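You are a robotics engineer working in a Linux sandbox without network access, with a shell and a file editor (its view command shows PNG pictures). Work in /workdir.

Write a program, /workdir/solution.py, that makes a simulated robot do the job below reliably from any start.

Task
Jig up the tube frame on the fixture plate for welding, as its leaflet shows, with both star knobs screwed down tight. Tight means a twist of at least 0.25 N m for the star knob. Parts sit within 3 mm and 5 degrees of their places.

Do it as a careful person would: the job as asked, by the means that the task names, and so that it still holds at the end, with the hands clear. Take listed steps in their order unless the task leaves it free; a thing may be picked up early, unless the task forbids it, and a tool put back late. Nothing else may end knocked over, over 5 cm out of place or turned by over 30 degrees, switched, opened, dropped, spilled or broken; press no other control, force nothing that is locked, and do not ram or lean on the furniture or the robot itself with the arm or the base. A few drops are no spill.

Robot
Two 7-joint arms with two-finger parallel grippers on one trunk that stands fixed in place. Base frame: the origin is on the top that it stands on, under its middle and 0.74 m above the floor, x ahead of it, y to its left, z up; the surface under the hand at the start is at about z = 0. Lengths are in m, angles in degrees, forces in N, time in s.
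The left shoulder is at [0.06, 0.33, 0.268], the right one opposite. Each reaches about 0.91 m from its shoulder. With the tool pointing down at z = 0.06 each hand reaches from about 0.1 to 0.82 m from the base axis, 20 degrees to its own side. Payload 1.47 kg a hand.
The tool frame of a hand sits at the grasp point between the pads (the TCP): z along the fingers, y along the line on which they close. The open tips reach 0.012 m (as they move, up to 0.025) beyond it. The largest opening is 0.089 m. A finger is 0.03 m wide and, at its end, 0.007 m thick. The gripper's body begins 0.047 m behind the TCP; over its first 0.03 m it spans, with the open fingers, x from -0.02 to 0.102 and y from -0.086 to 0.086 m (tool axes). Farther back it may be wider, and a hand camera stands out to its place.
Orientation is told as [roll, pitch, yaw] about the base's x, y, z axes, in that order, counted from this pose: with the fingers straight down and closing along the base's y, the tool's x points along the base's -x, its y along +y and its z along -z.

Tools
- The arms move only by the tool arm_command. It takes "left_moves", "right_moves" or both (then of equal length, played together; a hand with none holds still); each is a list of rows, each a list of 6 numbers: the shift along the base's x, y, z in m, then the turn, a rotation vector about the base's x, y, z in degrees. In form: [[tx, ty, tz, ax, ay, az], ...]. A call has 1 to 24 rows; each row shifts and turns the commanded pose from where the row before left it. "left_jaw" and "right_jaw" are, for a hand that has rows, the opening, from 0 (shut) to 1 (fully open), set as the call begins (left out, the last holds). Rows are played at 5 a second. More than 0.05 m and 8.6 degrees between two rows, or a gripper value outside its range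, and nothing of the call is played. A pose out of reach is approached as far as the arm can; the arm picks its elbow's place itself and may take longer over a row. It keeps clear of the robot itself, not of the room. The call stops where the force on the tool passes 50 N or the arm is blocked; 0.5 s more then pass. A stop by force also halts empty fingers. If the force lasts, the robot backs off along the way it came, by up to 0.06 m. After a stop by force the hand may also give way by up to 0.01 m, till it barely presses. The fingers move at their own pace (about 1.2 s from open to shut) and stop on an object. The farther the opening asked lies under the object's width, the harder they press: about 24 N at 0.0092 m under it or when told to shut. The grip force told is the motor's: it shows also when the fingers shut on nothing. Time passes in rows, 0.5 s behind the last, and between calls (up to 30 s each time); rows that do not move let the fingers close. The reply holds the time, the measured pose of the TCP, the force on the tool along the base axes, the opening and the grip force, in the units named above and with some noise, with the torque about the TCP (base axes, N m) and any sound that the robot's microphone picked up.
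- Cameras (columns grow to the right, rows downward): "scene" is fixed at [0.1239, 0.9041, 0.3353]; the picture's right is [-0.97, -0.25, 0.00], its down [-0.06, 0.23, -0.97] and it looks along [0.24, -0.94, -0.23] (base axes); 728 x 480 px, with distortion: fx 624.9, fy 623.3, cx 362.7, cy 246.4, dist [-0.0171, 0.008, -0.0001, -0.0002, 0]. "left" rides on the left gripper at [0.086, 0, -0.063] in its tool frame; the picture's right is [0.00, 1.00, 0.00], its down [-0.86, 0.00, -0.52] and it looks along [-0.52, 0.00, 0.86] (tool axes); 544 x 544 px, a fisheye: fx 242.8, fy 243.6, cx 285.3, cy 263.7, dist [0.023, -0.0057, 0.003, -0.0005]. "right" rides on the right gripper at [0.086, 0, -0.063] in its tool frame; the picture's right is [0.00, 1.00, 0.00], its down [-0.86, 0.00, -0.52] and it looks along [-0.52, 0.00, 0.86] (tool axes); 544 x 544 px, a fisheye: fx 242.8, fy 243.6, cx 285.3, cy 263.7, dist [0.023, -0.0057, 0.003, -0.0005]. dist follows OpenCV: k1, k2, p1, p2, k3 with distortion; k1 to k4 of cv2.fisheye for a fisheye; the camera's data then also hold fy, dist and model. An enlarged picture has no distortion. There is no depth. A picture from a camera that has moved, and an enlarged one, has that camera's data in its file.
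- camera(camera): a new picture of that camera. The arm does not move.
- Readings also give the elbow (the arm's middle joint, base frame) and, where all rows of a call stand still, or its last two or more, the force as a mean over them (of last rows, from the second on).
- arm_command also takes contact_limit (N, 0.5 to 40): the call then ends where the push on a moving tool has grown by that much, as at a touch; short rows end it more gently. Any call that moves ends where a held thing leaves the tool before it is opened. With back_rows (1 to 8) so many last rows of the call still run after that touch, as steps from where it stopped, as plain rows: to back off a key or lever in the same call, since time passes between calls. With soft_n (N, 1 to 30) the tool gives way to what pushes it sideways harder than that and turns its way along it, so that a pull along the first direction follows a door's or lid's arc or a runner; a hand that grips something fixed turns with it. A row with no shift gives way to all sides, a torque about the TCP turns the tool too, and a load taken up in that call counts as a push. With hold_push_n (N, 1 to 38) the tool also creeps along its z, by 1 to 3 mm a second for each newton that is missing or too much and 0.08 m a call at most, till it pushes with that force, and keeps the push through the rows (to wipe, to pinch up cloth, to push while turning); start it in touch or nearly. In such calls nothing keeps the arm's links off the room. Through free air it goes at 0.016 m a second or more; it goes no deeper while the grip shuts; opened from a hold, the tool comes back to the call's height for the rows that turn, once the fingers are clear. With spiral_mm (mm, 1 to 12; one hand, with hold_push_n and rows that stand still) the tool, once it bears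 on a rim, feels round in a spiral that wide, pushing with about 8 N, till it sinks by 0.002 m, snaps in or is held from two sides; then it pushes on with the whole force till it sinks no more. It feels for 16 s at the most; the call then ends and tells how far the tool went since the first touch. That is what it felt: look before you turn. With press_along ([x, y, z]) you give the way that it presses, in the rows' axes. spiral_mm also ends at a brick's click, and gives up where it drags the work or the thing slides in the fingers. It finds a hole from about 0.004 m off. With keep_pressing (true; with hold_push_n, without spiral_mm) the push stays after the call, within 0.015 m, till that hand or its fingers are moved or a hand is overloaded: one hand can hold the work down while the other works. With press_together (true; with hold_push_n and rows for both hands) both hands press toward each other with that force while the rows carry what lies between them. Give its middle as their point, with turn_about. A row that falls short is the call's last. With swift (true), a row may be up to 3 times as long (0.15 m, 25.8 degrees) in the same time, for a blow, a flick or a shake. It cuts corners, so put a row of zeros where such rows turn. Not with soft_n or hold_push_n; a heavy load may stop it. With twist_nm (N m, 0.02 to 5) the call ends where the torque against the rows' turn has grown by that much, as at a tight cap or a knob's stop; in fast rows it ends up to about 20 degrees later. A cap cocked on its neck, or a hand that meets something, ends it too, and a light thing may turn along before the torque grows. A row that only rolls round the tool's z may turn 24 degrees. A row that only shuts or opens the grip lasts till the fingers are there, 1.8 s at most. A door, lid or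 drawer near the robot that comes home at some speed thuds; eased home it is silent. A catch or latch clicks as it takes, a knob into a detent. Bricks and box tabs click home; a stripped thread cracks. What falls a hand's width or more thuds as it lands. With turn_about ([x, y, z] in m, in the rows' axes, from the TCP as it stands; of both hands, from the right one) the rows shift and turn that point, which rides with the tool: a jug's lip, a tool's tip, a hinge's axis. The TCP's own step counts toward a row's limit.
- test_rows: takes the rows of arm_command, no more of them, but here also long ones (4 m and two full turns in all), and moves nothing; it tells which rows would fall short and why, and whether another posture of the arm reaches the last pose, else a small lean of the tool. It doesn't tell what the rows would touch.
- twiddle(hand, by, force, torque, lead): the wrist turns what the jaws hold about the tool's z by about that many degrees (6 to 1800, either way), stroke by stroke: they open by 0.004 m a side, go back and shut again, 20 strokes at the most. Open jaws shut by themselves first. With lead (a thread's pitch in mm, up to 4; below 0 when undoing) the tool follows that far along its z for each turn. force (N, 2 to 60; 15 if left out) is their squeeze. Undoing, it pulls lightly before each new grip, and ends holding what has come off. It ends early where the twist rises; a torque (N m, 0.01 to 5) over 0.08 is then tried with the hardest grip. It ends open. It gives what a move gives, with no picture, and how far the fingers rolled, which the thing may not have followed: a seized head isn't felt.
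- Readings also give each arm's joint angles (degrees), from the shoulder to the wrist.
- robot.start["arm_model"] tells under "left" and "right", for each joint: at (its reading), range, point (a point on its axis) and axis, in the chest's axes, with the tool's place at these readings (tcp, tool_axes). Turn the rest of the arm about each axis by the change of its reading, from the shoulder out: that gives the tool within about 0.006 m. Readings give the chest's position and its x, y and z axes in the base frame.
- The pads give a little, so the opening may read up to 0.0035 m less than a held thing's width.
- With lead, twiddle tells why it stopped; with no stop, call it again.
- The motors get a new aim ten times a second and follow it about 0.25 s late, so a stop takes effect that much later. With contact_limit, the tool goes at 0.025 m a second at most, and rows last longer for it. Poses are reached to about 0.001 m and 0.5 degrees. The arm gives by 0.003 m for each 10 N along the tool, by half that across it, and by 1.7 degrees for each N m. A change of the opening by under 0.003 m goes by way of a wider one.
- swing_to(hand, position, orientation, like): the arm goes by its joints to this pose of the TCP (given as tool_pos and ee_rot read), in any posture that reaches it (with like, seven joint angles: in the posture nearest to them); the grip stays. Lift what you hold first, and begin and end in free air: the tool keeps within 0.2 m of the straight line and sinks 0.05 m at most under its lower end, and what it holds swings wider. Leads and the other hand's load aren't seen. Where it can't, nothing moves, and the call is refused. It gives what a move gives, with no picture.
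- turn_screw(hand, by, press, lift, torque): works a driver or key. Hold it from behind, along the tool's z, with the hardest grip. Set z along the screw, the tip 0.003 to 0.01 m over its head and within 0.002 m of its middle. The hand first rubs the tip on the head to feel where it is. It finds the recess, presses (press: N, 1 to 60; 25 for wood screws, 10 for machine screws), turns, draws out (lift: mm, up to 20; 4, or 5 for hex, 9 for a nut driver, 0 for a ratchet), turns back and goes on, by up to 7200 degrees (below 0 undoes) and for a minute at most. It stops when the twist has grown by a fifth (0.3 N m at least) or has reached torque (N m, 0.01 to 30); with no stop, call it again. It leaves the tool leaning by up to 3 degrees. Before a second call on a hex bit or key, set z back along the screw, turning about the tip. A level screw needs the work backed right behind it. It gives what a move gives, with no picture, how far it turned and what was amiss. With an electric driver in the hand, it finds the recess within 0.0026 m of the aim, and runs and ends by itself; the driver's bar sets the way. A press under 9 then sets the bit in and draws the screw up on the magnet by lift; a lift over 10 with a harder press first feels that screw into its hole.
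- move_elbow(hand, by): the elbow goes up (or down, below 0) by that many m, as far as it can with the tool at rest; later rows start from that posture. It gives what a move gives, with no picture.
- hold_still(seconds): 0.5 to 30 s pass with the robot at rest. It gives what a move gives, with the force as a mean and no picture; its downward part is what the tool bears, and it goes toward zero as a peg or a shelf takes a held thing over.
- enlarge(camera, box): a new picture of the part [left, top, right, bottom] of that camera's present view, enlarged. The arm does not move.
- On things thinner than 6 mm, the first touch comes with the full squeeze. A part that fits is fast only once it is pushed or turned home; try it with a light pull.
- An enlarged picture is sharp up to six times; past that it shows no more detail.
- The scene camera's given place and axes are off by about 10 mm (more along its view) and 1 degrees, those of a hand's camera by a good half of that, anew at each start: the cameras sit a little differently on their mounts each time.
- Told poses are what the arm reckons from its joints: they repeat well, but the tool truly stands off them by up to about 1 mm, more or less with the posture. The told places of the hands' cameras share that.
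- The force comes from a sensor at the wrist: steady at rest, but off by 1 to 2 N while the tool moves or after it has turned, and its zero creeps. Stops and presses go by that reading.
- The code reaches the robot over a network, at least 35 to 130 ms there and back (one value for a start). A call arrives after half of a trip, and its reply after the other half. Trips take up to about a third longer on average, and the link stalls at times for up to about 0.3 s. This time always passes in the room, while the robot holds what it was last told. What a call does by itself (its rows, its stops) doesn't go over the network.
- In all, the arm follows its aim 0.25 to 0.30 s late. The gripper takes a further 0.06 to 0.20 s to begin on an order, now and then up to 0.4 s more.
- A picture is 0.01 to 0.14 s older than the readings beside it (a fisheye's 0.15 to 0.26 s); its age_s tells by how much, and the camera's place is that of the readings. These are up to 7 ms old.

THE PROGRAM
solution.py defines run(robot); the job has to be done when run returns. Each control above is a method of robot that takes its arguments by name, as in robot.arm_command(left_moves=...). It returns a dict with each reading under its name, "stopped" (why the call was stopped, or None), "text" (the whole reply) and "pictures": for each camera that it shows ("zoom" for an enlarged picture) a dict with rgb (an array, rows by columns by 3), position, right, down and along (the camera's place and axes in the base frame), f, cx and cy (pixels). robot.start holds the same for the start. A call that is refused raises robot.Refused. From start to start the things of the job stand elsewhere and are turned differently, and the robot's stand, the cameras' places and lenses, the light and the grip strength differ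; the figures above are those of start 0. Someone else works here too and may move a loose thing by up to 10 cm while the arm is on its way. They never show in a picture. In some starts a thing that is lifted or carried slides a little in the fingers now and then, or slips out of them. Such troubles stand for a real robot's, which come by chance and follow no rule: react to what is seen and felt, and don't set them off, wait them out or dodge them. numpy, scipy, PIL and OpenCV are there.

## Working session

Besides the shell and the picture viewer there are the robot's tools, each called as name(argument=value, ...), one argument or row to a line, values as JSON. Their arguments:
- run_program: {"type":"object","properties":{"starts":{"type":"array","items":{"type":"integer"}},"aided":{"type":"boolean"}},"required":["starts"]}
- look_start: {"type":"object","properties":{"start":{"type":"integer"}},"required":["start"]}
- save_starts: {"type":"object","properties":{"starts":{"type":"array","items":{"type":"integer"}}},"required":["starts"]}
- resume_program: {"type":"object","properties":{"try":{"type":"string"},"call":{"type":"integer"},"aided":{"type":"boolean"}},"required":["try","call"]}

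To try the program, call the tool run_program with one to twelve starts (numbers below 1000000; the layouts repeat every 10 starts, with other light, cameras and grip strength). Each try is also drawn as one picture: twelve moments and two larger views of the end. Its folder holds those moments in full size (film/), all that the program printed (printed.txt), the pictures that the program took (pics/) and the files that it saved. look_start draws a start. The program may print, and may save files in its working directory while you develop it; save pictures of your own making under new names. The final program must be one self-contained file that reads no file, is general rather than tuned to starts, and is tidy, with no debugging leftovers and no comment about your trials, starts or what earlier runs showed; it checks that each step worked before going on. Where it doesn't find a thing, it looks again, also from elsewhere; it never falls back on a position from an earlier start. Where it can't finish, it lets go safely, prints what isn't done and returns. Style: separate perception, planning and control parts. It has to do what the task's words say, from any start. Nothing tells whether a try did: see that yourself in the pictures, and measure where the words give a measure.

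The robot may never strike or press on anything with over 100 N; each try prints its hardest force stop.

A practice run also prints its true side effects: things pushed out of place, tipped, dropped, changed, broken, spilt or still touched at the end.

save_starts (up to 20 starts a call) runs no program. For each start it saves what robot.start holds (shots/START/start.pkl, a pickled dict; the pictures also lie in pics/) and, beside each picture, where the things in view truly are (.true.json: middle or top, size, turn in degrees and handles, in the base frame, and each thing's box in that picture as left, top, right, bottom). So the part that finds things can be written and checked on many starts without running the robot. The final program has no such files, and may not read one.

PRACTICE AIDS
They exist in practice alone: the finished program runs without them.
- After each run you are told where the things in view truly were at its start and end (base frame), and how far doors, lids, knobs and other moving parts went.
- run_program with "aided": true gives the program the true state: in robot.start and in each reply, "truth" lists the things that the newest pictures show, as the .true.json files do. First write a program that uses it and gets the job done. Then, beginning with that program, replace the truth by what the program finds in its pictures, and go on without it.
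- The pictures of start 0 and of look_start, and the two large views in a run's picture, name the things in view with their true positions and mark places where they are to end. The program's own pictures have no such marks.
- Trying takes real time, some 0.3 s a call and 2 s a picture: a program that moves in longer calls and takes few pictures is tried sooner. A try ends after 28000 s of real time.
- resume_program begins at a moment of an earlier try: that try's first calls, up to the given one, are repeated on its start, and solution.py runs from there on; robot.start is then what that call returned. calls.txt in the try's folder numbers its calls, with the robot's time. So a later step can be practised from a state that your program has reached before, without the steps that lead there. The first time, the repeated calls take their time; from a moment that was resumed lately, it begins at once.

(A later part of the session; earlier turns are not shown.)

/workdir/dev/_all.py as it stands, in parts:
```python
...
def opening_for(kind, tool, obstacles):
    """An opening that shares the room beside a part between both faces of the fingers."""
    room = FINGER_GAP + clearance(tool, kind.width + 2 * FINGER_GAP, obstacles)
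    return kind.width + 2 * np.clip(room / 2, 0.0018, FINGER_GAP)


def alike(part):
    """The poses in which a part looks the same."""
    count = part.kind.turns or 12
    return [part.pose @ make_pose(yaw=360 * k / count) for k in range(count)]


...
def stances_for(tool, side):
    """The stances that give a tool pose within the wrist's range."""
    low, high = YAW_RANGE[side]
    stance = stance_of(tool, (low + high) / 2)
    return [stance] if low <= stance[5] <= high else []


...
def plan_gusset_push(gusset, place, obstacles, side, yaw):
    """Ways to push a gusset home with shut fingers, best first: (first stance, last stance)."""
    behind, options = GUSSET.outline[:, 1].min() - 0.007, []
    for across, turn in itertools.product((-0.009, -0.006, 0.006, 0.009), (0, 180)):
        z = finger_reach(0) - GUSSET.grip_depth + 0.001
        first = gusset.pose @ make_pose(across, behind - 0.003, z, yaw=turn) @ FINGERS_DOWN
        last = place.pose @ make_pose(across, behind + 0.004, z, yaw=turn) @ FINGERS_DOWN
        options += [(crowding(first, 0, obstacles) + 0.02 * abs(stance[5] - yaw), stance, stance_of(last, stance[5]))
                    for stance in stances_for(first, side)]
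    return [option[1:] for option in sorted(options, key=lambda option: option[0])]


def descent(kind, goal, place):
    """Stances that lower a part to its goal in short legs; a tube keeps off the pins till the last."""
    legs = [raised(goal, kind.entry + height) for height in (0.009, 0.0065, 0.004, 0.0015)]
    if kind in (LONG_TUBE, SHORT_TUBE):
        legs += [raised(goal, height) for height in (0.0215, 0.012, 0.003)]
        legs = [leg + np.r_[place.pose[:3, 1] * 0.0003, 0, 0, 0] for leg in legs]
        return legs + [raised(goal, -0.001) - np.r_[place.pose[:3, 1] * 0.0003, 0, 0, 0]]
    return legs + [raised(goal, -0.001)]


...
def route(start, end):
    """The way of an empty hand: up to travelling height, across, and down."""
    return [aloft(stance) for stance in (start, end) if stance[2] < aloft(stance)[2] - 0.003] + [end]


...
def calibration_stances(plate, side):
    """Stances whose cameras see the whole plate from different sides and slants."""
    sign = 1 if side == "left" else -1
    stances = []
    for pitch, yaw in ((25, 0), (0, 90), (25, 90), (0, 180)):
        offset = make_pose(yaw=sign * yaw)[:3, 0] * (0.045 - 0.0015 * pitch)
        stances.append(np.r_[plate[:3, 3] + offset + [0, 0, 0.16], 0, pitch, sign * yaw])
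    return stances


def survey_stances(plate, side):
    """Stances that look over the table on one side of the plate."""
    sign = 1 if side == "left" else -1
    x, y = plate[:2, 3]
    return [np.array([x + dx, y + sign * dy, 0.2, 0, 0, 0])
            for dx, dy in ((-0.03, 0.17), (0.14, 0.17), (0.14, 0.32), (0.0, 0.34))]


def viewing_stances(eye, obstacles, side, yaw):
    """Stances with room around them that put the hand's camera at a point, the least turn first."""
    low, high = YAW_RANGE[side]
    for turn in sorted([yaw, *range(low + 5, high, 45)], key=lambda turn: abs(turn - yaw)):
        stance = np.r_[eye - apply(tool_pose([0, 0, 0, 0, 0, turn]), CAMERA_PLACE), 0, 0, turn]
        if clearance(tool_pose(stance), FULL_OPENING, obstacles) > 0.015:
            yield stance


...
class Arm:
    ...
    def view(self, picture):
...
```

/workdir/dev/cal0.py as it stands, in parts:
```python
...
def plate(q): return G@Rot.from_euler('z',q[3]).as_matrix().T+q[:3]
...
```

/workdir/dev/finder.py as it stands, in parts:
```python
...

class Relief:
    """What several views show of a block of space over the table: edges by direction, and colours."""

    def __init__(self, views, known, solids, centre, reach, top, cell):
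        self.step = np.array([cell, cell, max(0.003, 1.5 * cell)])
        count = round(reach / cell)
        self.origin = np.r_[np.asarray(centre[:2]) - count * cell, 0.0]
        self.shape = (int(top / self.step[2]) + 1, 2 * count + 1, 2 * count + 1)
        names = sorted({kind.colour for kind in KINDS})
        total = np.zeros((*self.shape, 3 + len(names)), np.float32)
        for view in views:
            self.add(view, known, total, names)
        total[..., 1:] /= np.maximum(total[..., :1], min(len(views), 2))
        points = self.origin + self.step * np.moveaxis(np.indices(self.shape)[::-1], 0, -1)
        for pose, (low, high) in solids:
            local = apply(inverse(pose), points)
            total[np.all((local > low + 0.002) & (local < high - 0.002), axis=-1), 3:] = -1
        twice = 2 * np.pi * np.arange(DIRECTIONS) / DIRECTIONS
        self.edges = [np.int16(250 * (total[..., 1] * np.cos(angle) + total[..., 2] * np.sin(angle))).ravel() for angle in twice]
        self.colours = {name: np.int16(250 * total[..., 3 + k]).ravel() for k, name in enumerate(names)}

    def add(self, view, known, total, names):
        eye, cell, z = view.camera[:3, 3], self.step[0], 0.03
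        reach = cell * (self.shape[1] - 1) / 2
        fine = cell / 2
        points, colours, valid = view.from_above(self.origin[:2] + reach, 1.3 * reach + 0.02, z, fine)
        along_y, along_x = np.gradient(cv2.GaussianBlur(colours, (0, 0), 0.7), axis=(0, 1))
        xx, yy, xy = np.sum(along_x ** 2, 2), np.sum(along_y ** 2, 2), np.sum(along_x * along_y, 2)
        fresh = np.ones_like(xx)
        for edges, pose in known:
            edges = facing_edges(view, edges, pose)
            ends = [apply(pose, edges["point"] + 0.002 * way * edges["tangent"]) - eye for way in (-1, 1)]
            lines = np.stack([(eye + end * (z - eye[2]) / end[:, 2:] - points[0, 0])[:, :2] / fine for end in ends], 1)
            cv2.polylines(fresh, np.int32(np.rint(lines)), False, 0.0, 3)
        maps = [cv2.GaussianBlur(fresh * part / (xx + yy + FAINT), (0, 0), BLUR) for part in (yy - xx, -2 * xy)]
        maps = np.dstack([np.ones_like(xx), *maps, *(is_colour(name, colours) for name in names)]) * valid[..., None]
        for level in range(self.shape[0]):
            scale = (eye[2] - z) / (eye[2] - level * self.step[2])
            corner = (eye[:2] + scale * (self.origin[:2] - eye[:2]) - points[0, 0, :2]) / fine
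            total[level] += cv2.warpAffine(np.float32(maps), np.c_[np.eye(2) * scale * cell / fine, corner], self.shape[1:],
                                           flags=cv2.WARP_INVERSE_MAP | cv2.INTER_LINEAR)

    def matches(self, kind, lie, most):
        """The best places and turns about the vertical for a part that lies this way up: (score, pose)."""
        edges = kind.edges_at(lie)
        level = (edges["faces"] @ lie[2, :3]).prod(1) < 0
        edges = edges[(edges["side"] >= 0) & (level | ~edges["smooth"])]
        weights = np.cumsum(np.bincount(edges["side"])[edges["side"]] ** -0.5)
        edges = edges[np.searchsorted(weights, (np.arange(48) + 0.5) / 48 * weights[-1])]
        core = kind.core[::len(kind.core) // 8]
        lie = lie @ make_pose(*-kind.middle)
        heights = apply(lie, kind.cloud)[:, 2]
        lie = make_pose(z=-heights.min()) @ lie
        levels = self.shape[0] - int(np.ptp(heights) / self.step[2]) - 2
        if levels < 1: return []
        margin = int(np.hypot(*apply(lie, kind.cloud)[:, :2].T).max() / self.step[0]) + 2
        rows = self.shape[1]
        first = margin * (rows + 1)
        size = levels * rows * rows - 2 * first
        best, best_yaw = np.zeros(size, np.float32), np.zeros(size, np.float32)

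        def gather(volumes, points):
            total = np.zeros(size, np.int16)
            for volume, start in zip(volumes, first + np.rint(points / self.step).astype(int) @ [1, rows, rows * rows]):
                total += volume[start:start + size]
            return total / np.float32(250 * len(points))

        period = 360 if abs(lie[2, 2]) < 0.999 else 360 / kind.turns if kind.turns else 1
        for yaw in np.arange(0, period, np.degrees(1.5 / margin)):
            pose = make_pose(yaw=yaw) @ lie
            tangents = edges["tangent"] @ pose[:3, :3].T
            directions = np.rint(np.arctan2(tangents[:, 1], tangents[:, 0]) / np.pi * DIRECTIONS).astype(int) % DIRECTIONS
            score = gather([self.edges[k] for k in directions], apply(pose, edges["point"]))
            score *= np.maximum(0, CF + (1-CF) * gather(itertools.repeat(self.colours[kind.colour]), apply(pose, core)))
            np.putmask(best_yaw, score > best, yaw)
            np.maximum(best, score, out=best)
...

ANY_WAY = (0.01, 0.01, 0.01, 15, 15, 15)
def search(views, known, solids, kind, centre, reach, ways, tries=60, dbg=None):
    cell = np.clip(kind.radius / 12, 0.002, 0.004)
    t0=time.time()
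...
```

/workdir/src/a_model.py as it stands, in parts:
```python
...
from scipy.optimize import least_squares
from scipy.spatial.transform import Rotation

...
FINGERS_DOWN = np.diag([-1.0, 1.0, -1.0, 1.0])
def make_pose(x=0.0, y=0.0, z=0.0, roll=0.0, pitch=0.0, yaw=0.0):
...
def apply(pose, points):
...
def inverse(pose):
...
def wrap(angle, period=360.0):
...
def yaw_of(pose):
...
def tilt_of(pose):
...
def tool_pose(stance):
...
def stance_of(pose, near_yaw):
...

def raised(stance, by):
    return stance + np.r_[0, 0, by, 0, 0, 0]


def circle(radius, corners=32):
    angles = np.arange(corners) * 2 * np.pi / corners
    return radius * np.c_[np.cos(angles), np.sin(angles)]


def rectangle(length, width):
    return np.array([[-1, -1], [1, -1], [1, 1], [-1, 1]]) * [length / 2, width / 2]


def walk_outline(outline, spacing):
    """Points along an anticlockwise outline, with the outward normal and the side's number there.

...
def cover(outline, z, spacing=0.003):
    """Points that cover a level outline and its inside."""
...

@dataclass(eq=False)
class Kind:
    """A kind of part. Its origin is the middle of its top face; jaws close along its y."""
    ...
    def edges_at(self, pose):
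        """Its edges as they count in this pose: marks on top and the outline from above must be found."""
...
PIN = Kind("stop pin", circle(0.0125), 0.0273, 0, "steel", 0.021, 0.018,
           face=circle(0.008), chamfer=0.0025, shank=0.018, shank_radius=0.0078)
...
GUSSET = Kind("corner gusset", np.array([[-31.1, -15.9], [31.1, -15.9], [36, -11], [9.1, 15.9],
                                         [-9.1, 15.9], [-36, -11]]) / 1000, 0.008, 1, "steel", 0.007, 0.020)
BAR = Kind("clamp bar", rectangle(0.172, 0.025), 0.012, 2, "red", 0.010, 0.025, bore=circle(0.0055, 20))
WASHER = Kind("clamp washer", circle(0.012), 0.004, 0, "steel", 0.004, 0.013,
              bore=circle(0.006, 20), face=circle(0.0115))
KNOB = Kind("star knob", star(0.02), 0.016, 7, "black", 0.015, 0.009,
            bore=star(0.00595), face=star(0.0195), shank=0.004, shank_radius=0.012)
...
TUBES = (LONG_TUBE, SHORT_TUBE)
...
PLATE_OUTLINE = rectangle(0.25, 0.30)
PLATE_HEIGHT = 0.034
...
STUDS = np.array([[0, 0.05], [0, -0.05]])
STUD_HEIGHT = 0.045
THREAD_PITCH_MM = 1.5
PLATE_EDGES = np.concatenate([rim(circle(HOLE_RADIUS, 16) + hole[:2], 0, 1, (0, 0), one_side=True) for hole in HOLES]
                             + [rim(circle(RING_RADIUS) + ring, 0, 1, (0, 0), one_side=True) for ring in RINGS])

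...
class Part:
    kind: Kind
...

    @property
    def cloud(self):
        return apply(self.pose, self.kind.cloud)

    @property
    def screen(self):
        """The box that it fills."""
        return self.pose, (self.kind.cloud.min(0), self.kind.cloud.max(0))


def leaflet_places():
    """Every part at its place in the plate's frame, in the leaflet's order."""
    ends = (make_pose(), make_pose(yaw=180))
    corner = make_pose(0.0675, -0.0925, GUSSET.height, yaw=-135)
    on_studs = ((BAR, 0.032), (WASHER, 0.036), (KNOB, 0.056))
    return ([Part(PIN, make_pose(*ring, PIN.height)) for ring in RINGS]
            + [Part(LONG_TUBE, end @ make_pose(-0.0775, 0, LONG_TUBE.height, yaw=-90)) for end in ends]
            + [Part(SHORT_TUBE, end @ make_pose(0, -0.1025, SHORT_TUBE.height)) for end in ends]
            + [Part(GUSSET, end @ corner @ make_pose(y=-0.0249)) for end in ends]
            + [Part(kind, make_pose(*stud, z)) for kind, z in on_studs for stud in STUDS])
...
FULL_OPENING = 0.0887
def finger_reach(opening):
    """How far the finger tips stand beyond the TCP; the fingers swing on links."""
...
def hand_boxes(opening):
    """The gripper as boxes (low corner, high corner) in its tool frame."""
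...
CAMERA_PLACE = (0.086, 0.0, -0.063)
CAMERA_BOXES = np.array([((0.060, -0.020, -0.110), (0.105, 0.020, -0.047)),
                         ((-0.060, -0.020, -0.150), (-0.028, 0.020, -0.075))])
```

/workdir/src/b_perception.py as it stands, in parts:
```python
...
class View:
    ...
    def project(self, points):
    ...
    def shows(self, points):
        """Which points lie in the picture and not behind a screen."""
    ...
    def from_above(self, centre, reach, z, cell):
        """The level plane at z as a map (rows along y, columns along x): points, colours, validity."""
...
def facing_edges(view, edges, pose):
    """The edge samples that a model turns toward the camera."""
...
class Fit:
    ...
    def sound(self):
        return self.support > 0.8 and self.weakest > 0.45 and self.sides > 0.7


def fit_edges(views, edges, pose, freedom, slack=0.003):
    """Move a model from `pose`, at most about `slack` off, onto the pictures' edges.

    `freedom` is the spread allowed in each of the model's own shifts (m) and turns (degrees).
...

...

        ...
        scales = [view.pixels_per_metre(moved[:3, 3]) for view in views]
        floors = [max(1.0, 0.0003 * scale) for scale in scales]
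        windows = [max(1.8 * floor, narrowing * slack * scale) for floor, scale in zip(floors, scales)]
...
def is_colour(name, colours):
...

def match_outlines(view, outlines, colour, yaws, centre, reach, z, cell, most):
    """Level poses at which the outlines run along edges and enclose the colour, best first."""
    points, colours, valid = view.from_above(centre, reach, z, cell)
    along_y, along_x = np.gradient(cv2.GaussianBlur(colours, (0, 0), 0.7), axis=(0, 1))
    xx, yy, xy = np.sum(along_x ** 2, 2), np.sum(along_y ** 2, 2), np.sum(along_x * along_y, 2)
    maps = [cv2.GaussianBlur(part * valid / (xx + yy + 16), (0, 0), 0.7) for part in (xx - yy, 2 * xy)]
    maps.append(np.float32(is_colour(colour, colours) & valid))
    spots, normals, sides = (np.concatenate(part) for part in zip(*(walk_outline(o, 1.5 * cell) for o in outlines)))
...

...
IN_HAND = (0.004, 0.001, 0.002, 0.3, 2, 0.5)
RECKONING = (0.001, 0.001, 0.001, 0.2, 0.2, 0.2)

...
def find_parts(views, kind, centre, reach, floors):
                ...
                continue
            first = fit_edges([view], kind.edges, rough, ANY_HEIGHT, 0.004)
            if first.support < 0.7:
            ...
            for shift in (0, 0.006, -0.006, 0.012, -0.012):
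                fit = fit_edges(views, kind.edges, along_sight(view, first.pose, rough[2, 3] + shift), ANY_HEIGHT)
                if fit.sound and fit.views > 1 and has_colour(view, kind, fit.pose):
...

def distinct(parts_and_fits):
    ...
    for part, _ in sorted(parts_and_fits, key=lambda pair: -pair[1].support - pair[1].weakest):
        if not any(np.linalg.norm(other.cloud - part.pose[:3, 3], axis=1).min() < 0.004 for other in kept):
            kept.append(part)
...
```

```bash
cd /workdir && python3 - <<'E'
s=open('src/a_model.py').read()
s=s.replace("from scipy.spatial.transform import Rotation","from scipy.spatial import cKDTree\nfrom scipy.spatial.transform import Rotation")
s=s.replace('''def raised(stance, by):
    return stance + np.r_[0, 0, by, 0, 0, 0]
''','''def raised(stance, by):
    return stance + np.r_[0, 0, by, 0, 0, 0]


def backed(stance, by):
    """The stance moved as steeply upward as the faces of its pads allow."""
    closing = tool_pose(stance)[:3, 1]
    way = np.array([0, 0, 1]) - closing[2] * closing
    return stance + np.r_[by * way / np.linalg.norm(way), 0, 0, 0]


def corners(boxes):
    """The eight corners of each box (low corner, high corner)."""
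    return np.array([list(itertools.product(*zip(low, high))) for low, high in boxes])
''')
s=s.replace('''def circle(radius, corners=32):
    angles = np.arange(corners) * 2 * np.pi / corners''','''def circle(radius, count=32):
    angles = np.arange(count) * 2 * np.pi / count''')
s=s.replace('''    @property
    def screen(self):
        """The box that it fills."""
        return self.pose, (self.kind.cloud.min(0), self.kind.cloud.max(0))
''','''    @property
    def middle(self):
        return apply(self.pose, self.kind.middle)

    @property
    def screen(self):
        """The box that its body fills."""
        outline = self.kind.outline
        return self.pose, (np.r_[outline.min(0), -self.kind.height], np.r_[outline.max(0), 0])

    def holds(self, point, margin=0.004):
        return np.linalg.norm(self.cloud - point, axis=1).min() < margin

    def right_way_up(self):
        """The same part, turned over if it lies on its back and both its faces are alike."""
        if self.kind.shank or self.pose[2, 2] >= 0:
            return self
        return Part(self.kind, self.pose @ make_pose(z=-self.kind.height, pitch=180))
''')
s=s.replace('''STUD_HEIGHT = 0.045
''','''STUD_HEIGHT = 0.045
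PLATE_BOX = (np.r_[PLATE_OUTLINE[0], -PLATE_HEIGHT], np.r_[PLATE_OUTLINE[2], 0])
STUD_BOX = (np.array([-0.006, -0.006, 0]), np.array([0.006, 0.006, STUD_HEIGHT]))
''')
s=s.replace('''@dataclass(eq=False)
class Part:''','''# The boards of the racks: the kinds that they bear, how far they reach beyond these along and across, their height.
RACK_BOARDS = (((PIN,), 0.030, 0.028, 0.024), ((WASHER,), 0.042, 0.006, 0.012),
               ((GUSSET,), 0.019, 0.012, 0.012), ((GUSSET, WASHER), 0.036, 0.030, 0.004))
RACK_FLOORS = {PIN: 0.024, GUSSET: 0.012, WASHER: 0.012}


@dataclass(eq=False)
class Part:''')
s=s.replace('''CAMERA_BOXES = np.array([((0.060, -0.020, -0.110), (0.105, 0.020, -0.047)),
                         ((-0.060, -0.020, -0.150), (-0.028, 0.020, -0.075))])''','''CAMERA_AND_WRIST = np.array([((0.060, -0.020, -0.110), (0.105, 0.020, -0.047)),
                             ((-0.060, -0.020, -0.150), (-0.028, 0.020, -0.075)),
                             ((-0.045, -0.045, -0.330), (0.045, 0.045, -0.150))])
HAND_CORNERS = corners([*hand_boxes(0.02), *hand_boxes(FULL_OPENING), *CAMERA_AND_WRIST]).reshape(-1, 3)''')
open('src/a_model.py','w').write(s)

s=open('src/b_perception.py').read()
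s=s.replace('def fit_edges(views, edges, pose, freedom, slack=0.003):','def fit_edges(views, edges, pose, freedom, slack=0.003, tolerance=0.0003):')
s=s.replace('max(1.0, 0.0003 * scale)','max(1.0, tolerance * scale)')
s=s.replace('''        return self.support > 0.8 and self.weakest > 0.45 and self.sides > 0.7
''','''        return self.support > 0.8 and self.weakest > 0.45 and self.sides > 0.7

    @property
    def merit(self):
        return (self.support + 0.3 * self.weakest) * min(1.0, self.sides + 0.25)
''')
s=s.replace('''RECKONING = (''','''ANY_WAY = (0.01, 0.01, 0.01, 15, 15, 15)
NEARLY_KNOWN = (0.001, 0.001, 0.001, 1, 1, 1)
RECKONING = (''')
s=s.replace('first = fit_edges([view], kind.edges, rough','edges = kind.edges_at(rough)\n            first = fit_edges([view], edges, rough').replace('fit = fit_edges(views, kind.edges, along_sight','fit = fit_edges(views, edges, along_sight')
s+='''

class Relief:
    """A block of space over the table, with the edges (by direction) and colours that views agree on."""
    DIRECTIONS = 12
    TOP = 0.108
    SCALE = 250

    def __init__(self, views, colour, centre, reach, cell, known_edges, solids):
        self.step = np.array([cell, cell, 1.5 * cell])
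        count = round(reach / cell)
        self.origin = np.r_[centre[:2] - count * cell, 0.0]
        self.shape = (int(self.TOP / self.step[2]) + 1, 2 * count + 1, 2 * count + 1)
        seen, cosine, sine, coloured = np.moveaxis(sum(self.sweep(view, colour, known_edges) for view in views), -1, 0)
        weight = self.SCALE / np.maximum(seen, 2)
        points = self.origin + self.step * np.moveaxis(np.indices(self.shape)[::-1], 0, -1)
        for pose, (low, high) in solids:
            local = apply(inverse(pose), points)
            coloured[np.all((local > low + 0.002) & (local < high - 0.002), axis=-1)] = -2
        self.colour = np.int16(weight * coloured).ravel()
        self.edges = [np.int16(weight * (x * cosine + y * sine)).ravel() for x, y in circle(1, self.DIRECTIONS)]

    def sweep(self, view, colour, known_edges):
        """One view's share: its maps, less the edges of known things, drawn along its rays through the block."""
        eye, cell, z = view.camera[:3, 3], self.step[0] / 2, 0.03
        reach = cell * (self.shape[1] - 1)
        points, colours, valid = view.from_above(self.origin[:2] + reach, 1.3 * reach + 0.02, z, cell)
        fresh = np.ones(valid.shape, np.float32)
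        for edges, pose in known_edges:
            edges = facing_edges(view, edges, pose)
            rays = apply(pose, edges["point"][:, None] + edges["tangent"][:, None] * [[-0.002], [0.002]]) - eye
            lines = (eye + rays * (z - eye[2]) / rays[..., 2:] - points[0, 0])[..., :2] / cell
            cv2.polylines(fresh, np.rint(lines).astype(np.int32), False, 0.0, 3)
        maps = [cv2.GaussianBlur(-fresh * each, (0, 0), 1.5) for each in edge_directions(colours)]
        maps = np.float32(np.dstack([valid, *maps, is_colour(colour, colours)]) * valid[..., None])
        levels = []
        for height in np.arange(self.shape[0]) * self.step[2]:
            scale = (eye[2] - z) / (eye[2] - height)
            corner = (eye + scale * (self.origin - eye) - points[0, 0])[:2] / cell
            levels.append(cv2.warpAffine(maps, np.c_[2 * scale * np.eye(2), corner], self.shape[1:],
                                         flags=cv2.WARP_INVERSE_MAP | cv2.INTER_LINEAR))
        return np.array(levels)

    def matches(self, kind, lie, most):
        """The best places and turns about the vertical for a part that lies one way up: (score, pose)."""
        edges = kind.edges_at(lie)
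        edges = edges[(edges["side"] >= 0) & (~edges["smooth"] | ((edges["faces"] @ lie[2, :3]).prod(1) < 0))]
        shares = np.cumsum(np.bincount(edges["side"])[edges["side"]] ** -0.5)
        edges = edges[np.searchsorted(shares, np.linspace(0.01, 0.99, 48) * shares[-1])]
        cloud = apply(lie, kind.cloud - kind.middle)
        lie = make_pose(z=-cloud[:, 2].min()) @ lie @ make_pose(*-kind.middle)
        levels, rows = self.shape[0] - int(np.ptp(cloud[:, 2]) / self.step[2]) - 2, self.shape[1]
        margin = int(np.linalg.norm(cloud[:, :2], axis=1).max() / self.step[0]) + 2
        first = margin * (rows + 1)
        best, best_yaw = np.zeros((2, max(levels, 1) * rows * rows - 2 * first), np.float32)

        def gather(volumes, points):
            total = np.zeros(len(best), np.int16)
            for volume, start in zip(volumes, first + np.rint(points / self.step).astype(int) @ [1, rows, rows * rows]):
                total += volume[start:start + len(best)]
            return total / np.float32(self.SCALE * len(points))

        period = 360 if abs(lie[2, 2]) < 0.999 else 360 / (kind.turns or 360)
        for yaw in np.arange(0, period * (levels > 0), np.degrees(1.5 / margin)):
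            pose = make_pose(yaw=yaw) @ lie
            along = edges["tangent"] @ pose[:2, :3].T @ [1, 1j]
            directions = np.rint(np.angle(along) / np.pi * self.DIRECTIONS).astype(int) % self.DIRECTIONS
            coloured = gather(itertools.repeat(self.colour), apply(pose, kind.core[::len(kind.core) // 8]))
            score = gather([self.edges[k] for k in directions], apply(pose, edges["point"]))
            score *= np.maximum(0.2 + 0.8 * coloured, 0)
            np.putmask(best_yaw, score > best, yaw)
            np.maximum(best, score, out=best)
        best, best_yaw = (np.pad(each, first).reshape(-1, rows, rows)[:, margin:-margin, margin:-margin]
                          for each in (best, best_yaw))
        found, apart = [], int(0.012 / self.step[0])
        while len(found) < most and best.max() > 0:
            k, j, i = peak = np.unravel_index(best.argmax(), best.shape)
            spot = self.origin + self.step * [i + margin, j + margin, k]
            found.append((best[peak], make_pose(*spot, yaw=best_yaw[peak]) @ lie))
            best[:, max(0, j - apart):j + apart + 1, max(0, i - apart):i + apart + 1] = 0
        return found


def lies(kind):
    """The ways up in which a part may come to rest, level or leaning."""
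    if kind.is_long:
        rolls = range(0 if kind is BAR else -90, 91, 30)
        return [make_pose(roll=roll, pitch=pitch) for roll in rolls for pitch in (0, 6, 12, 18, 25)]
    if kind is GUSSET:
        return [make_pose(roll=roll, pitch=pitch) for roll in range(-90, 91, 18) for pitch in (0, 12, 24, 38, 52)]
    return [make_pose(roll=roll) @ make_pose(yaw=spin) for roll in range(0, 181 if kind.shank else 91, 15)
            for spin in ((0, 17, 34) if kind is KNOB and roll % 180 else (0,))]


def look_alikes(kind, pose):
    """Poses that are easily mistaken for the given one."""
    turns = [make_pose(roll=roll, yaw=yaw) for roll in range(0, 360, 90 if kind in TUBES else 180) for yaw in (0, 180)]
    turns += [make_pose(yaw=yaw) for yaw in (13, 26, 39) if kind is KNOB]
    return [pose @ make_pose(*kind.middle) @ turn @ make_pose(*-kind.middle) for turn in turns]


def colour_share(views, kind, pose):
    """How much of a part at this pose has its kind's colour."""
    points = apply(pose, kind.core)
    shown = [view.shows(points) for view in views]
    coloured = [is_colour(kind.colour, view.colours(view.project(points)[None]))[0] for view in views]
    return np.sum(np.logical_and(shown, coloured)) / max(1, np.sum(shown))


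def find_strays(views, kind, centre, reach, known_edges, solids, hints=()):
    """Fits of parts of a kind that may lie any way up within `reach` of `centre`, best first."""
    cell = float(np.clip(kind.radius / 12, 0.002, 0.004))
    relief = Relief(views, kind.colour, centre, reach + np.hypot(kind.radius, kind.length / 2) + 3 * cell, cell,
                    known_edges, solids)
    matches = sorted((match for lie in lies(kind) for match in relief.matches(kind, lie, 10)), key=lambda match: -match[0])
    views = [view.behind(solids[:1]) for view in views]

    def refine(poses):
        fits = (fit_edges(views, kind.edges_at(pose), pose, ANY_WAY, 0.004, 0.0005) for pose in poses)
        fits = (fit_edges(views, kind.edges_at(fit.pose), fit.pose, ANY_WAY, 0.002, 0.0005) for fit in fits if fit.support > 0.5)
        return [fit for fit in fits if fit.sides > 0.6 and colour_share(views, kind, fit.pose) > 0.3]

    def best_apart(fits):
        kept = []
        for fit in sorted(fits, key=lambda fit: -fit.merit):
            if not any(Part(kind, other.pose).holds(apply(fit.pose, kind.middle), 0.008) for other in kept):
                kept.append(fit)
        return kept

    fits = best_apart(refine([*hints, *(pose for _, pose in matches[:150 if not hints else 60])]))[:5]
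    return best_apart(fits + refine(pose for fit in fits for pose in look_alikes(kind, fit.pose)))


def fit_in_hand(views, kind, expected, tool):
    """A held part's pose; it may have slid or turned between the pads."""
    edges = kind.edges_at(np.eye(4))
    best = fit_edges(views, edges, expected, IN_HAND)
    pads = tool @ make_pose(z=finger_reach(kind.width) - 0.008)
    for turn, out, across in itertools.product((0, 3, -3, 6, -6, 10, -10, 15, -15), (0, 0.004), (0, 0.004, -0.004, 0.009, -0.009)):
        if best.support > 0.95:
            break
        fit = fit_edges(views, edges, pads @ make_pose(across, 0, out, pitch=turn) @ inverse(pads) @ expected, IN_HAND)
        if fit.merit > best.merit + 0.02:
            best = fit
    return best
'''
s=s.replace('''def match_outlines(''','''def edge_directions(colours):
    """Maps of the cosine and sine of twice the direction across edges; faint edges count nearly as strong ones."""
    along_y, along_x = np.gradient(cv2.GaussianBlur(colours, (0, 0), 0.7), axis=(0, 1))
    xx, yy, xy = np.sum(along_x ** 2, 2), np.sum(along_y ** 2, 2), np.sum(along_x * along_y, 2)
    return [part / (xx + yy + 16) for part in (xx - yy, 2 * xy)]


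def match_outlines(''')
s=s.replace('''    along_y, along_x = np.gradient(cv2.GaussianBlur(colours, (0, 0), 0.7), axis=(0, 1))
    xx, yy, xy = np.sum(along_x ** 2, 2), np.sum(along_y ** 2, 2), np.sum(along_x * along_y, 2)
    maps = [cv2.GaussianBlur(part * valid / (xx + yy + 16), (0, 0), 0.7) for part in (xx - yy, 2 * xy)]
''','''    maps = [cv2.GaussianBlur(each * valid, (0, 0), 0.7) for each in edge_directions(colours)]
''')
s=s.replace('''        if not any(np.linalg.norm(other.cloud - part.pose[:3, 3], axis=1).min() < 0.004 for other in kept):''','''        if not any(other.holds(part.pose[:3, 3]) for other in kept):''')
open('src/b_perception.py','w').write(s)
E
cat > src/c_planning.py <<'E'


# ======================================================================================
# Planning
# ======================================================================================

YAW_RANGE = {"left": (-50, 300), "right": (-300, 50)}
OUTWARD = {"left": 1, "right": -1}
ROBOT_POSTS = ((0.06, 0.33), (0.06, -0.33), (-0.01, 0.0))  # both arms' feet and the trunk
FINGER_GAP = 0.003       # beside a part, as the fingers come down
LEAST_GAP = 0.0018       # the same where room is short
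RELEASE_GAP = 0.002      # beside a part, as they let go
GUSSET_SETBACK = 0.017   # a gusset is set down this far short of its corner, which has no room for a finger
TRAVEL_HEIGHT = 0.103    # of the lowest point of the hand and its load
KIT_REACH = 0.47         # to either side of the plate; what lies farther belongs to other kits
MOST_LEAN = 62           # of the hand, from straight down


def misplacement(place, pose):
    """How far a pose is from a place: in metres, and in degrees of turn or tilt."""
    offset = inverse(place.pose) @ pose
    turn = abs(wrap(yaw_of(offset), 360 / place.kind.turns)) if place.kind.turns in (1, 2) else 0
    return np.linalg.norm(offset[:3, 3]), max(turn, tilt_of(offset))


def before_corner(gusset, place):
    """Whether a gusset lies so that a push brings it home."""
    offset = inverse(place.pose) @ gusset.pose
    x, y, z = offset[:3, 3]
    return abs(x) < 0.007 and -GUSSET_SETBACK - 0.012 < y < 0.003 and abs(z) < 0.003 and misplacement(place, gusset.pose)[1] < 15


def on_stud(knob, place):
    x, y, z = (inverse(place.pose) @ knob.pose)[:3, 3]
    return np.hypot(x, y) < 0.0025 and z < KNOB.entry + 0.003 and tilt_of(knob.pose) < 10


class Bench:
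    """What is known of the table: the plate, what stands fixed, and where each part is."""

    def __init__(self, plate):
        self.plate = plate
        self.places = [Part(place.kind, plate @ place.pose) for place in leaflet_places()]
        self.studs = [(plate @ make_pose(*stud), STUD_BOX) for stud in STUDS]
        self.fixed = np.zeros((0, 3))
        self.seated = {}    # place: the part there, as seen
        self.loose = []
        self.missing = []   # (kind, the spot where it was last)

    def map_fixed_things(self, leaflet_feet):
        """Points on the plate and its studs, the racks, the robot's posts, the leaning leaflets and behind them."""
        studs = [cover(circle(radius) + stud, z) for stud in STUDS
                 for radius, z in ((0.0081, 0.005), (0.005, 0.015), (0.005, 0.03), (0.005, STUD_HEIGHT))]
        clouds = [apply(self.plate, np.vstack([cover(PLATE_OUTLINE, 0, 0.005), *studs]))]
        for kinds, along, across, z in RACK_BOARDS:
            racked = [part.pose[:2, 3] for part in self.loose if part.kind in kinds
                      and abs(part.pose[2, 3] - part.kind.height - RACK_FLOORS[part.kind]) < 0.004]
            if len(racked) > 1:
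                middle, size, turn = cv2.minAreaRect(np.float32(racked) * 1000)
                outline = rectangle(max(size) / 1000 + 2 * along, min(size) / 1000 + 2 * across)
                board = make_pose(*np.divide(middle, 1000), yaw=turn + 90 * (size[0] < size[1]))
                clouds.append(apply(board, cover(outline, z, 0.005)))
        back = leaflet_feet[:, 0].max()
        for z in np.arange(0.003, 0.26, 0.008):
            clouds += [np.c_[circle(0.063, 48) + post, np.full(48, z)] for post in ROBOT_POSTS]
            clouds.append(np.c_[np.minimum(leaflet_feet[:, 0] + 0.72 * z, back), leaflet_feet[:, 1],
                                np.full(len(leaflet_feet), z)])
        self.fixed = np.vstack(clouds)

    def parts(self, but=None):
        return [part for part in [*self.seated.values(), *self.loose] if part is not but]

    def obstacles(self, but=None):
        return np.vstack([self.fixed] + [part.cloud for part in self.parts(but)])

    def screens(self, but=None):
        return [part.screen for part in self.parts(but)]

    def known_edges(self):
        return [(PLATE_EDGES, self.plate)] + [(part.kind.edges_at(part.pose), part.pose) for part in self.parts()]

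    def side_of(self, point):
        return "left" if point[1] > self.plate[1, 3] else "right"

    def is_new(self, part):
        """Whether a finding belongs to this kit and is none of the known parts."""
        return (abs(part.middle[1] - self.plate[1, 3]) < KIT_REACH
                and not any(other.holds(part.middle) for other in self.parts()))

    def note(self, part, tolerance=0.002):
        """File a part that was seen; a knob is seated only once it has been found tight."""
        part = part.right_way_up()
        for place in self.places:
            distance, angle = misplacement(place, part.pose)
            if place.kind is part.kind is not KNOB and place not in self.seated and distance < tolerance \
                    and angle < (4 if part.kind.turns else 8):
                self.seated[place] = part
                return
        self.loose.append(part)

    def forget(self, part):
        self.loose = [other for other in self.loose if other is not part]
        self.seated = {place: other for place, other in self.seated.items() if other is not part}

    def lose(self, part):
        self.forget(part)
        self.missing.append((part.kind, part.middle))

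    def next_place(self):
        return next((place for place in self.places if place not in self.seated), None)

    def part_for(self, place):
        """The loose part to take next: one on the way to this place, else what lies on top or nearest."""
        def rank(part):
            begun = before_corner if part.kind is GUSSET else on_stud
            claims = [other for other in self.places if other.kind is part.kind and other not in self.seated
                      and part.kind in (GUSSET, KNOB) and begun(part, other)]
            nearness = np.linalg.norm(part.middle[:2] - self.plate[:2, 3]) - 10 * part.cloud[:, 2].max()
            return place not in claims, len(claims), nearness
        return min((part for part in self.loose if part.kind is place.kind), key=rank, default=None)


# ---- room for the hand


def hand_space(opening):
    return np.vstack([hand_boxes(opening), CAMERA_AND_WRIST])


def height_over_table(tool, opening):
    """The heights of the lowest points of the fingers and of the rest of the hand."""
    boxes = hand_space(opening)
    lowest = apply(tool, corners(boxes))[..., 2].min(1)
    finger = boxes[:, 1, 2] > 0
    return lowest[finger].min(), lowest[~finger].min()


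def clearance(tool, opening, obstacles):
    """The hand's gap to the table and the obstacles, leaving aside what the finger tips at most graze."""
    tips, rest = height_over_table(tool, opening)
    gap = min(0.02, rest, tips if tips < -0.001 else 1)
    local = apply(inverse(tool), obstacles[obstacles[:, 2] > min(tips + 0.001, rest - 0.01)])
    local = local[np.all((local > [-0.08, -0.115, -0.35]) & (local < [0.125, 0.115, 0.045]), axis=1)]
    for low, high in hand_space(opening):
        beyond = np.maximum(low - local, local - high)
        gap = (np.linalg.norm(np.maximum(beyond, 0), axis=1) + np.minimum(beyond.max(1), 0)).min(initial=gap)
    return gap


def crowding(tool, opening, obstacles):
    """What it costs to have the hand here; without end where it does not fit."""
    gap = clearance(tool, opening, obstacles)
    return np.inf if gap < -0.0011 else (max(0.0, 0.008 - gap) / 0.001) ** 2


def opening_for(width, tool, obstacles):
    """An opening that shares the room beside a part between both faces of the fingers."""
    room = FINGER_GAP + clearance(tool, width + 2 * FINGER_GAP, obstacles)
    return width + 2 * np.clip(room / 2, LEAST_GAP, FINGER_GAP)


def stances_for(tool, side):
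    """The stances that give a tool pose within the wrist's range."""
    low, high = YAW_RANGE[side]
    if tilt_of(tool @ FINGERS_DOWN) > MOST_LEAN or abs(tool[2, 1]) > 0.72:
        return []
    stance = stance_of(tool, (low + high) / 2)
    return [stance] if low <= stance[5] <= high else []


# ---- grasps and transfers


@dataclass
class Grasp:
    """A hold on a part: the tool's pose in the part's frame, and the width between the pads."""
    kind: Kind
    tool: np.ndarray
    width: float

    @property
    def load(self):
        """The part's points in the tool's frame."""
        return apply(inverse(self.tool), self.kind.cloud)


@dataclass
class Transfer:
    grasp: Grasp
    take: np.ndarray
    put: np.ndarray


def alike(part):
    """The poses in which a part looks the same."""
    count = part.kind.turns or 24
    return [part.pose @ make_pose(yaw=360 * k / count) for k in range(count)]


def grasp_at(kind, tips, width):
    """The grasp with the finger tips at a pose whose z points back along the hand."""
    return Grasp(kind, tips @ make_pose(z=finger_reach(width)) @ FINGERS_DOWN, width)


def plain_grasps(kind, farthest=0.05):
    """Grasps from above a part, each with what it costs in steadiness."""
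    shifts = [shift for shift in (0, 0.018, 0.036, 0.05, 0.065, 0.08) if shift <= min(farthest, kind.radius - 0.03)] or [0]
    leans = (0, 12, -12, 24, -24, 36, -36) if kind.is_long else (0,)
    for shift, lean, turn in itertools.product({*shifts, *np.negative(shifts)}, leans, (0, 180) if kind.turns % 2 else (0,)):
        depth = kind.grip_depth - 0.0155 * abs(np.sin(np.radians(lean)))
        tips = make_pose(shift, 0, -depth, pitch=lean, yaw=turn)
        yield grasp_at(kind, tips, kind.width), 200 * abs(shift) + 0.8 * abs(lean)


def swivelling_grasps(kind, tilt):
    """Grasps of a round part that turn it about the jaws' line, upright or first onto its side: (grasp, lie, cost)."""
    pitches = (0, 90, -90) if tilt > 100 else (0,)
    for lean, pitch, deep, across, turn in itertools.product(range(-180, 180, 10), pitches, (0.007, 0.004),
                                                             (0, 0.005, -0.005, 0.01, -0.01), (0, 180) if kind.turns else (0,)):
        if abs(wrap(lean + pitch)) <= MOST_LEAN:
            tips = make_pose(z=-kind.height / 2, pitch=lean) @ make_pose(across, 0, -deep, yaw=turn)
            cost = 0.6 * abs(pitch) + 600 * abs(across) - 1000 * deep + 0.007 * wrap(lean + pitch) ** 2
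            yield grasp_at(kind, tips, kind.width), make_pose(pitch=pitch), cost


def toppling_grasps(kind):
    """Grasps of a flat part on edge, which is then leant over until it falls flat: (grasp, lie, cost)."""
    roll = max(42, np.degrees(np.arctan2(kind.height, kind.width)) + 9)
    shifts = (0, 0.02, -0.02, 0.04, -0.04, 0.06, -0.06) if kind.is_long else (0,)
    spins = range(0, 360 if kind.turns else 1, 180 if kind.is_long else 15)
    for shift, spin, bite, turn, way in itertools.product(shifts, spins, (0.0095, 0.0065), (0, 180), (1, -1)):
        edge = make_pose(shift, 0, -kind.height / 2, roll=90, yaw=spin)
        local = apply(inverse(edge), kind.cloud)
        top = local[np.abs(local[:, 0]) < 0.012, 2].max()
        grasp = grasp_at(kind, edge @ make_pose(z=top - bite, yaw=turn), kind.height)
        yield grasp, tool_pose([0, 0, 0, way * roll, 0, 0]) @ inverse(grasp.tool), 300 * abs(shift) - 2000 * bite


def takes(part, grasp, obstacles, side, shunned):
    """The stances in which a grasp can be had on a part, each with its cost."""
    for pose in alike(part):
        tool = pose @ grasp.tool
        tries = sum(np.linalg.norm(tool[:3, 3] - other[:3, 3]) < 0.006
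                    and np.all(np.abs(np.sum(tool * other, 0)[1:3]) > 0.97) for other in shunned)
        for stance in stances_for(tool, side):
            cost = crowding(tool, grasp.width + 2 * FINGER_GAP, obstacles) if tries < 2 else np.inf
            slant = abs(stance[3]) + (0 if part.kind.is_long else 0.007 * stance[4] ** 2)
            if cost < np.inf:
                yield cost + 25 * tries + slant, stance


def plan_transfers(part, place, obstacles, side, yaw, shunned):
    """Ways to move a part straight to its place, best first."""
    kind, options = part.kind, []
    for grasp, cost in plain_grasps(kind):
        puts = [(crowding(pose @ grasp.tool, kind.width + 2 * RELEASE_GAP - 0.001, obstacles), stance)
                for pose in alike(place) for stance in stances_for(pose @ grasp.tool, side)]
        for (take_cost, take), (put_cost, put) in itertools.product(takes(part, grasp, obstacles, side, shunned), puts):
            turning = 0.02 * (abs(take[5] - yaw) + abs(put[5] - take[5]))
            if kind is KNOB:  # leave the wrist room to start the thread
                turning += 0.2 * (YAW_RANGE[side][1] - put[5])
            options.append((cost + take_cost + put_cost + turning, Transfer(grasp, take, put)))
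    return [transfer for cost, transfer in sorted(options, key=lambda option: option[0]) if cost < np.inf]


def on_table(grasp, lie):
    """The tool's pose when the part rests on the table, this way up, with its middle over the origin."""
    cloud = apply(lie, grasp.kind.cloud)
    middle = apply(lie, grasp.kind.middle)
    return make_pose(-middle[0], -middle[1], -cloud[:, 2].min()) @ lie @ grasp.tool


def free_puts(grasp, lie, start, plate, obstacles, side):
    """Stances that set a held part on a free spot of the table, this way up: the nearest for each turn of the hand."""
    tool, options = on_table(grasp, lie), []
    footprint = apply(tool, grasp.load)[::4]
    taken = cKDTree(obstacles[:, :2])
    spots = np.array(list(itertools.product(np.arange(0.12, 0.52, 0.02), plate[1, 3] + np.arange(-0.3, 0.31, 0.02))))
    spots = spots[(OUTWARD[side] * spots[:, 1] > -0.08) & (np.linalg.norm(np.abs(spots) - ROBOT_POSTS[0], axis=1) > 0.16)]
    spots = spots[np.argsort(np.linalg.norm(spots - start[:2], axis=1))]
    low, high = YAW_RANGE[side]
    for yaw in range(low + 20, high, 30):
        turn = make_pose(yaw=yaw - yaw_of(tool @ FINGERS_DOWN))
        gaps = taken.query(spots[:, None] + apply(turn, footprint)[:, :2], distance_upper_bound=0.04)[0].min(1)
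        for spot in spots[gaps > 0.028]:
            pose = make_pose(*spot) @ turn @ tool
            wrist_aside = abs(apply(pose, [0, 0, -0.15])[1] - plate[1, 3])
            if wrist_aside < 0.34 and clearance(pose, grasp.width + 2 * RELEASE_GAP, obstacles[obstacles[:, 2] > 0]) > 0.004:
                options.append((100 * np.linalg.norm(spot - start[:2]) + 0.1 * abs(yaw - start[5]), stance_of(pose, yaw)))
                break
    return [stance for _, stance in sorted(options, key=lambda option: option[0])]


def plan_set_asides(part, plate, obstacles, side, yaw, shunned):
    """Ways to set a part that lies awkwardly on a free spot, more nearly upright; best first."""
    kind, options = part.kind, []
    ways = [(grasp, np.eye(4), cost) for grasp, cost in plain_grasps(kind, kind.radius)]
    ways += swivelling_grasps(kind, tilt_of(part.pose)) if kind.shank else toppling_grasps(kind)
    for grasp, lie, cost in ways:
        tips, rest = height_over_table(on_table(grasp, lie), grasp.width + 2 * RELEASE_GAP)
        if tips > -0.001 and rest > 0.005:
            cost += 1000 * max(0.0, 0.015 - rest)
            options += [(cost + take_cost + 0.02 * abs(take[5] - yaw), grasp, lie, take)
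                        for take_cost, take in takes(part, grasp, obstacles, side, shunned)]
    tried = []
    for _, grasp, lie, take in sorted(options, key=lambda option: option[0]):
        turn = np.r_[take[3:], stance_of(lie @ grasp.tool, 0)[3:5]]
        if len(tried) < 12 and all(np.abs(turn - other).max() > 8 for other in tried):
            tried.append(turn)
            yield from (Transfer(grasp, take, put) for put in free_puts(grasp, lie, take, plate, obstacles, side))


def plan_drags(part, obstacles, side, yaw, earlier):
    """Ways to drag a part into more room under shut fingers, best first: (first stance, last stance)."""
    cloud = part.cloud
    central = cloud[np.linalg.norm(cloud[:, :2] - part.middle[:2], axis=1) < 0.008]
    top = np.r_[part.middle[:2], central[:, 2].max() + finger_reach(0)]
    beside = obstacles[obstacles[:, 2] > cloud[:, 2].min() + 0.003]
    walls, options = cKDTree(beside[:, :2]), []

    def room(shift):
        gaps = np.minimum(walls.query(cloud[::3, :2] + shift)[0], 0.025)
        return gaps.min(), gaps.mean()

    least = min(room(0)[0], 0.004) - 0.001
    for way in circle(1, 24):
        for length in np.arange(0.005, 0.151, 0.005):
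            nearest, mean = room(way * length)
            if nearest < least or top[0] + way[0] * length < 0.1:
                break
            repeats = sum(np.linalg.norm(first[:2] - top[:2]) < 0.01 and np.dot(last[:2] - first[:2], way) > 0
                          for first, last in earlier)
            if length > 0.012:
                options.append((0.06 * length + 0.02 * repeats - nearest - mean, way * length))
    low, high = YAW_RANGE[side]
    for _, shift in sorted(options, key=lambda option: option[0])[:60]:
        stances = [np.r_[top, 0, 0, turn] for turn in range(low + 5, high, 15)]
        costs = [sum(crowding(tool_pose(stance + np.r_[share * shift, 0, 0, 0, 0]), 0, obstacles)
                     for share in (0, 0.3, 0.6, 1)) + 0.02 * abs(stance[5] - yaw) for stance in stances]
        yield from ((stances[k], stances[k] + np.r_[shift, 0, 0, 0, 0]) for k in np.argsort(costs)[:3] if costs[k] < np.inf)


def plan_gusset_push(gusset, place, obstacles, side, yaw):
    """Ways to push a gusset home with shut fingers, best first: (first stance, last stance)."""
    behind, options = GUSSET.outline[:, 1].min() - 0.007, []
    for across, turn in itertools.product((-0.009, -0.006, 0.006, 0.009), (0, 180)):
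        z = finger_reach(0) - GUSSET.grip_depth + 0.001
        level = make_pose(*gusset.pose[:3, 3], yaw=yaw_of(gusset.pose))
        first = level @ make_pose(across, behind - 0.003, z, yaw=turn) @ FINGERS_DOWN
        last = place.pose @ make_pose(across, behind + 0.004, z, yaw=turn) @ FINGERS_DOWN
        options += [(crowding(first, 0, obstacles) + 0.02 * abs(stance[5] - yaw), stance, stance_of(last, stance[5]))
                    for stance in stances_for(first, side)]
    return [option[1:] for option in sorted(options, key=lambda option: option[0]) if option[0] < np.inf]


# ---- ways through the air


def descent(goal, place):
    """Stances that lower a part to its goal in short legs; a tube keeps off the pins till the last."""
    legs = [raised(goal, place.kind.entry + height) for height in (0.009, 0.0065, 0.004, 0.0015)]
    if place.kind in TUBES:
        inward = np.r_[place.pose[:3, 1] * 0.0003, 0, 0, 0]
        legs += [raised(goal, height) for height in (0.0215, 0.012, 0.003)]
        return [leg + inward for leg in legs] + [raised(goal, -0.001) - inward]
    return legs + [raised(goal, -0.001)]


def aloft(stance, points=HAND_CORNERS):
    """The stance at travelling height, for these points of the hand and its load."""
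    return raised(stance, TRAVEL_HEIGHT - apply(tool_pose(stance), points)[:, 2].min())


def route(start, end):
    """The way of an empty hand: up to travelling height, across, and down."""
    return [aloft(stance) for stance in (start, end) if stance[2] < aloft(stance)[2] - 0.003] + [end]


def carrying_route(grasp, start, end, bench):
    """The way of a loaded hand; it turns where the hand and the part have room to swing."""
    points = np.vstack([HAND_CORNERS, grasp.load[::5]])
    height = max(aloft(stance, points)[2] for stance in np.linspace(start, end, 7))
    first, last = (raised(stance, height - stance[2]) for stance in (start, end))
    halfway, centre = (first[:3] + last[:3]) / 2, np.r_[bench.plate[:2, 3], height]
    turns = ([np.r_[halfway, first[3:]]], [np.r_[halfway, last[3:]]], [np.r_[centre, first[3:]], np.r_[centre, last[3:]]])
    tall = cKDTree(bench.fixed[bench.fixed[:, 2] > TRAVEL_HEIGHT - 0.02])

    def room(way):
        stances = np.vstack([np.linspace(a, b, 10) for a, b in zip(way, way[1:])])
        return min(0.015, tall.query([apply(tool_pose(stance), points) for stance in stances], distance_upper_bound=0.02)[0].min())

    return max(([first, *turn, last] for turn in turns), key=room) + [end]


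# ---- places to look from


def calibration_stances(plate, side):
    """Stances whose cameras see the whole plate from different sides and slants."""
    stances = []
    for pitch, yaw in ((25, 0), (0, 90), (25, 90), (0, 180)):
        offset = make_pose(yaw=OUTWARD[side] * yaw)[:3, 0] * (0.045 - 0.0015 * pitch)
        stances.append(np.r_[plate[:3, 3] + offset + [0, 0, 0.16], 0, pitch, OUTWARD[side] * yaw])
    return stances


def survey_stances(plate, side):
    """Stances that look over the table on one side of the plate."""
    x, y = plate[:2, 3]
    return [np.array([x + dx, y + OUTWARD[side] * dy, 0.2, 0, 0, 0])
            for dx, dy in ((-0.03, 0.17), (0.14, 0.17), (0.14, 0.32), (0.0, 0.34))]


def viewing_stances(eye, obstacles, side, yaw):
    """Stances with room around them that put the hand's camera at a point, the least turn first."""
    low, high = YAW_RANGE[side]
    for turn in sorted([yaw, *range(low + 5, high, 45)], key=lambda turn: abs(turn - yaw)):
        stance = np.r_[eye - apply(tool_pose([0, 0, 0, 0, 0, turn]), CAMERA_PLACE), 0, 0, turn]
        if clearance(tool_pose(stance), FULL_OPENING, obstacles) > 0.015:
            yield stance


def eyes_around(spot, radius, height, count=4):
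    return [np.r_[spot[:2] + offset, height] for offset in circle(radius, 2 * count)[1::2]]


def search_spots(plate, last_seen):
    """The spot where a part was last, then spots all over the kit's part of the table, the nearest first."""
    spots = [np.r_[x, plate[1, 3] + y, 0.03] for x in (0.19, 0.43) for y in (-0.32, -0.11, 0.11, 0.32)]
    return [last_seen, *sorted(spots, key=lambda spot: np.linalg.norm(spot - last_seen))]


def rest_stance(plate, side):
    return np.array([0.36, plate[1, 3] + OUTWARD[side] * 0.4, 0.28, 0, 0, 0])
E
```

```text
(no output)
```

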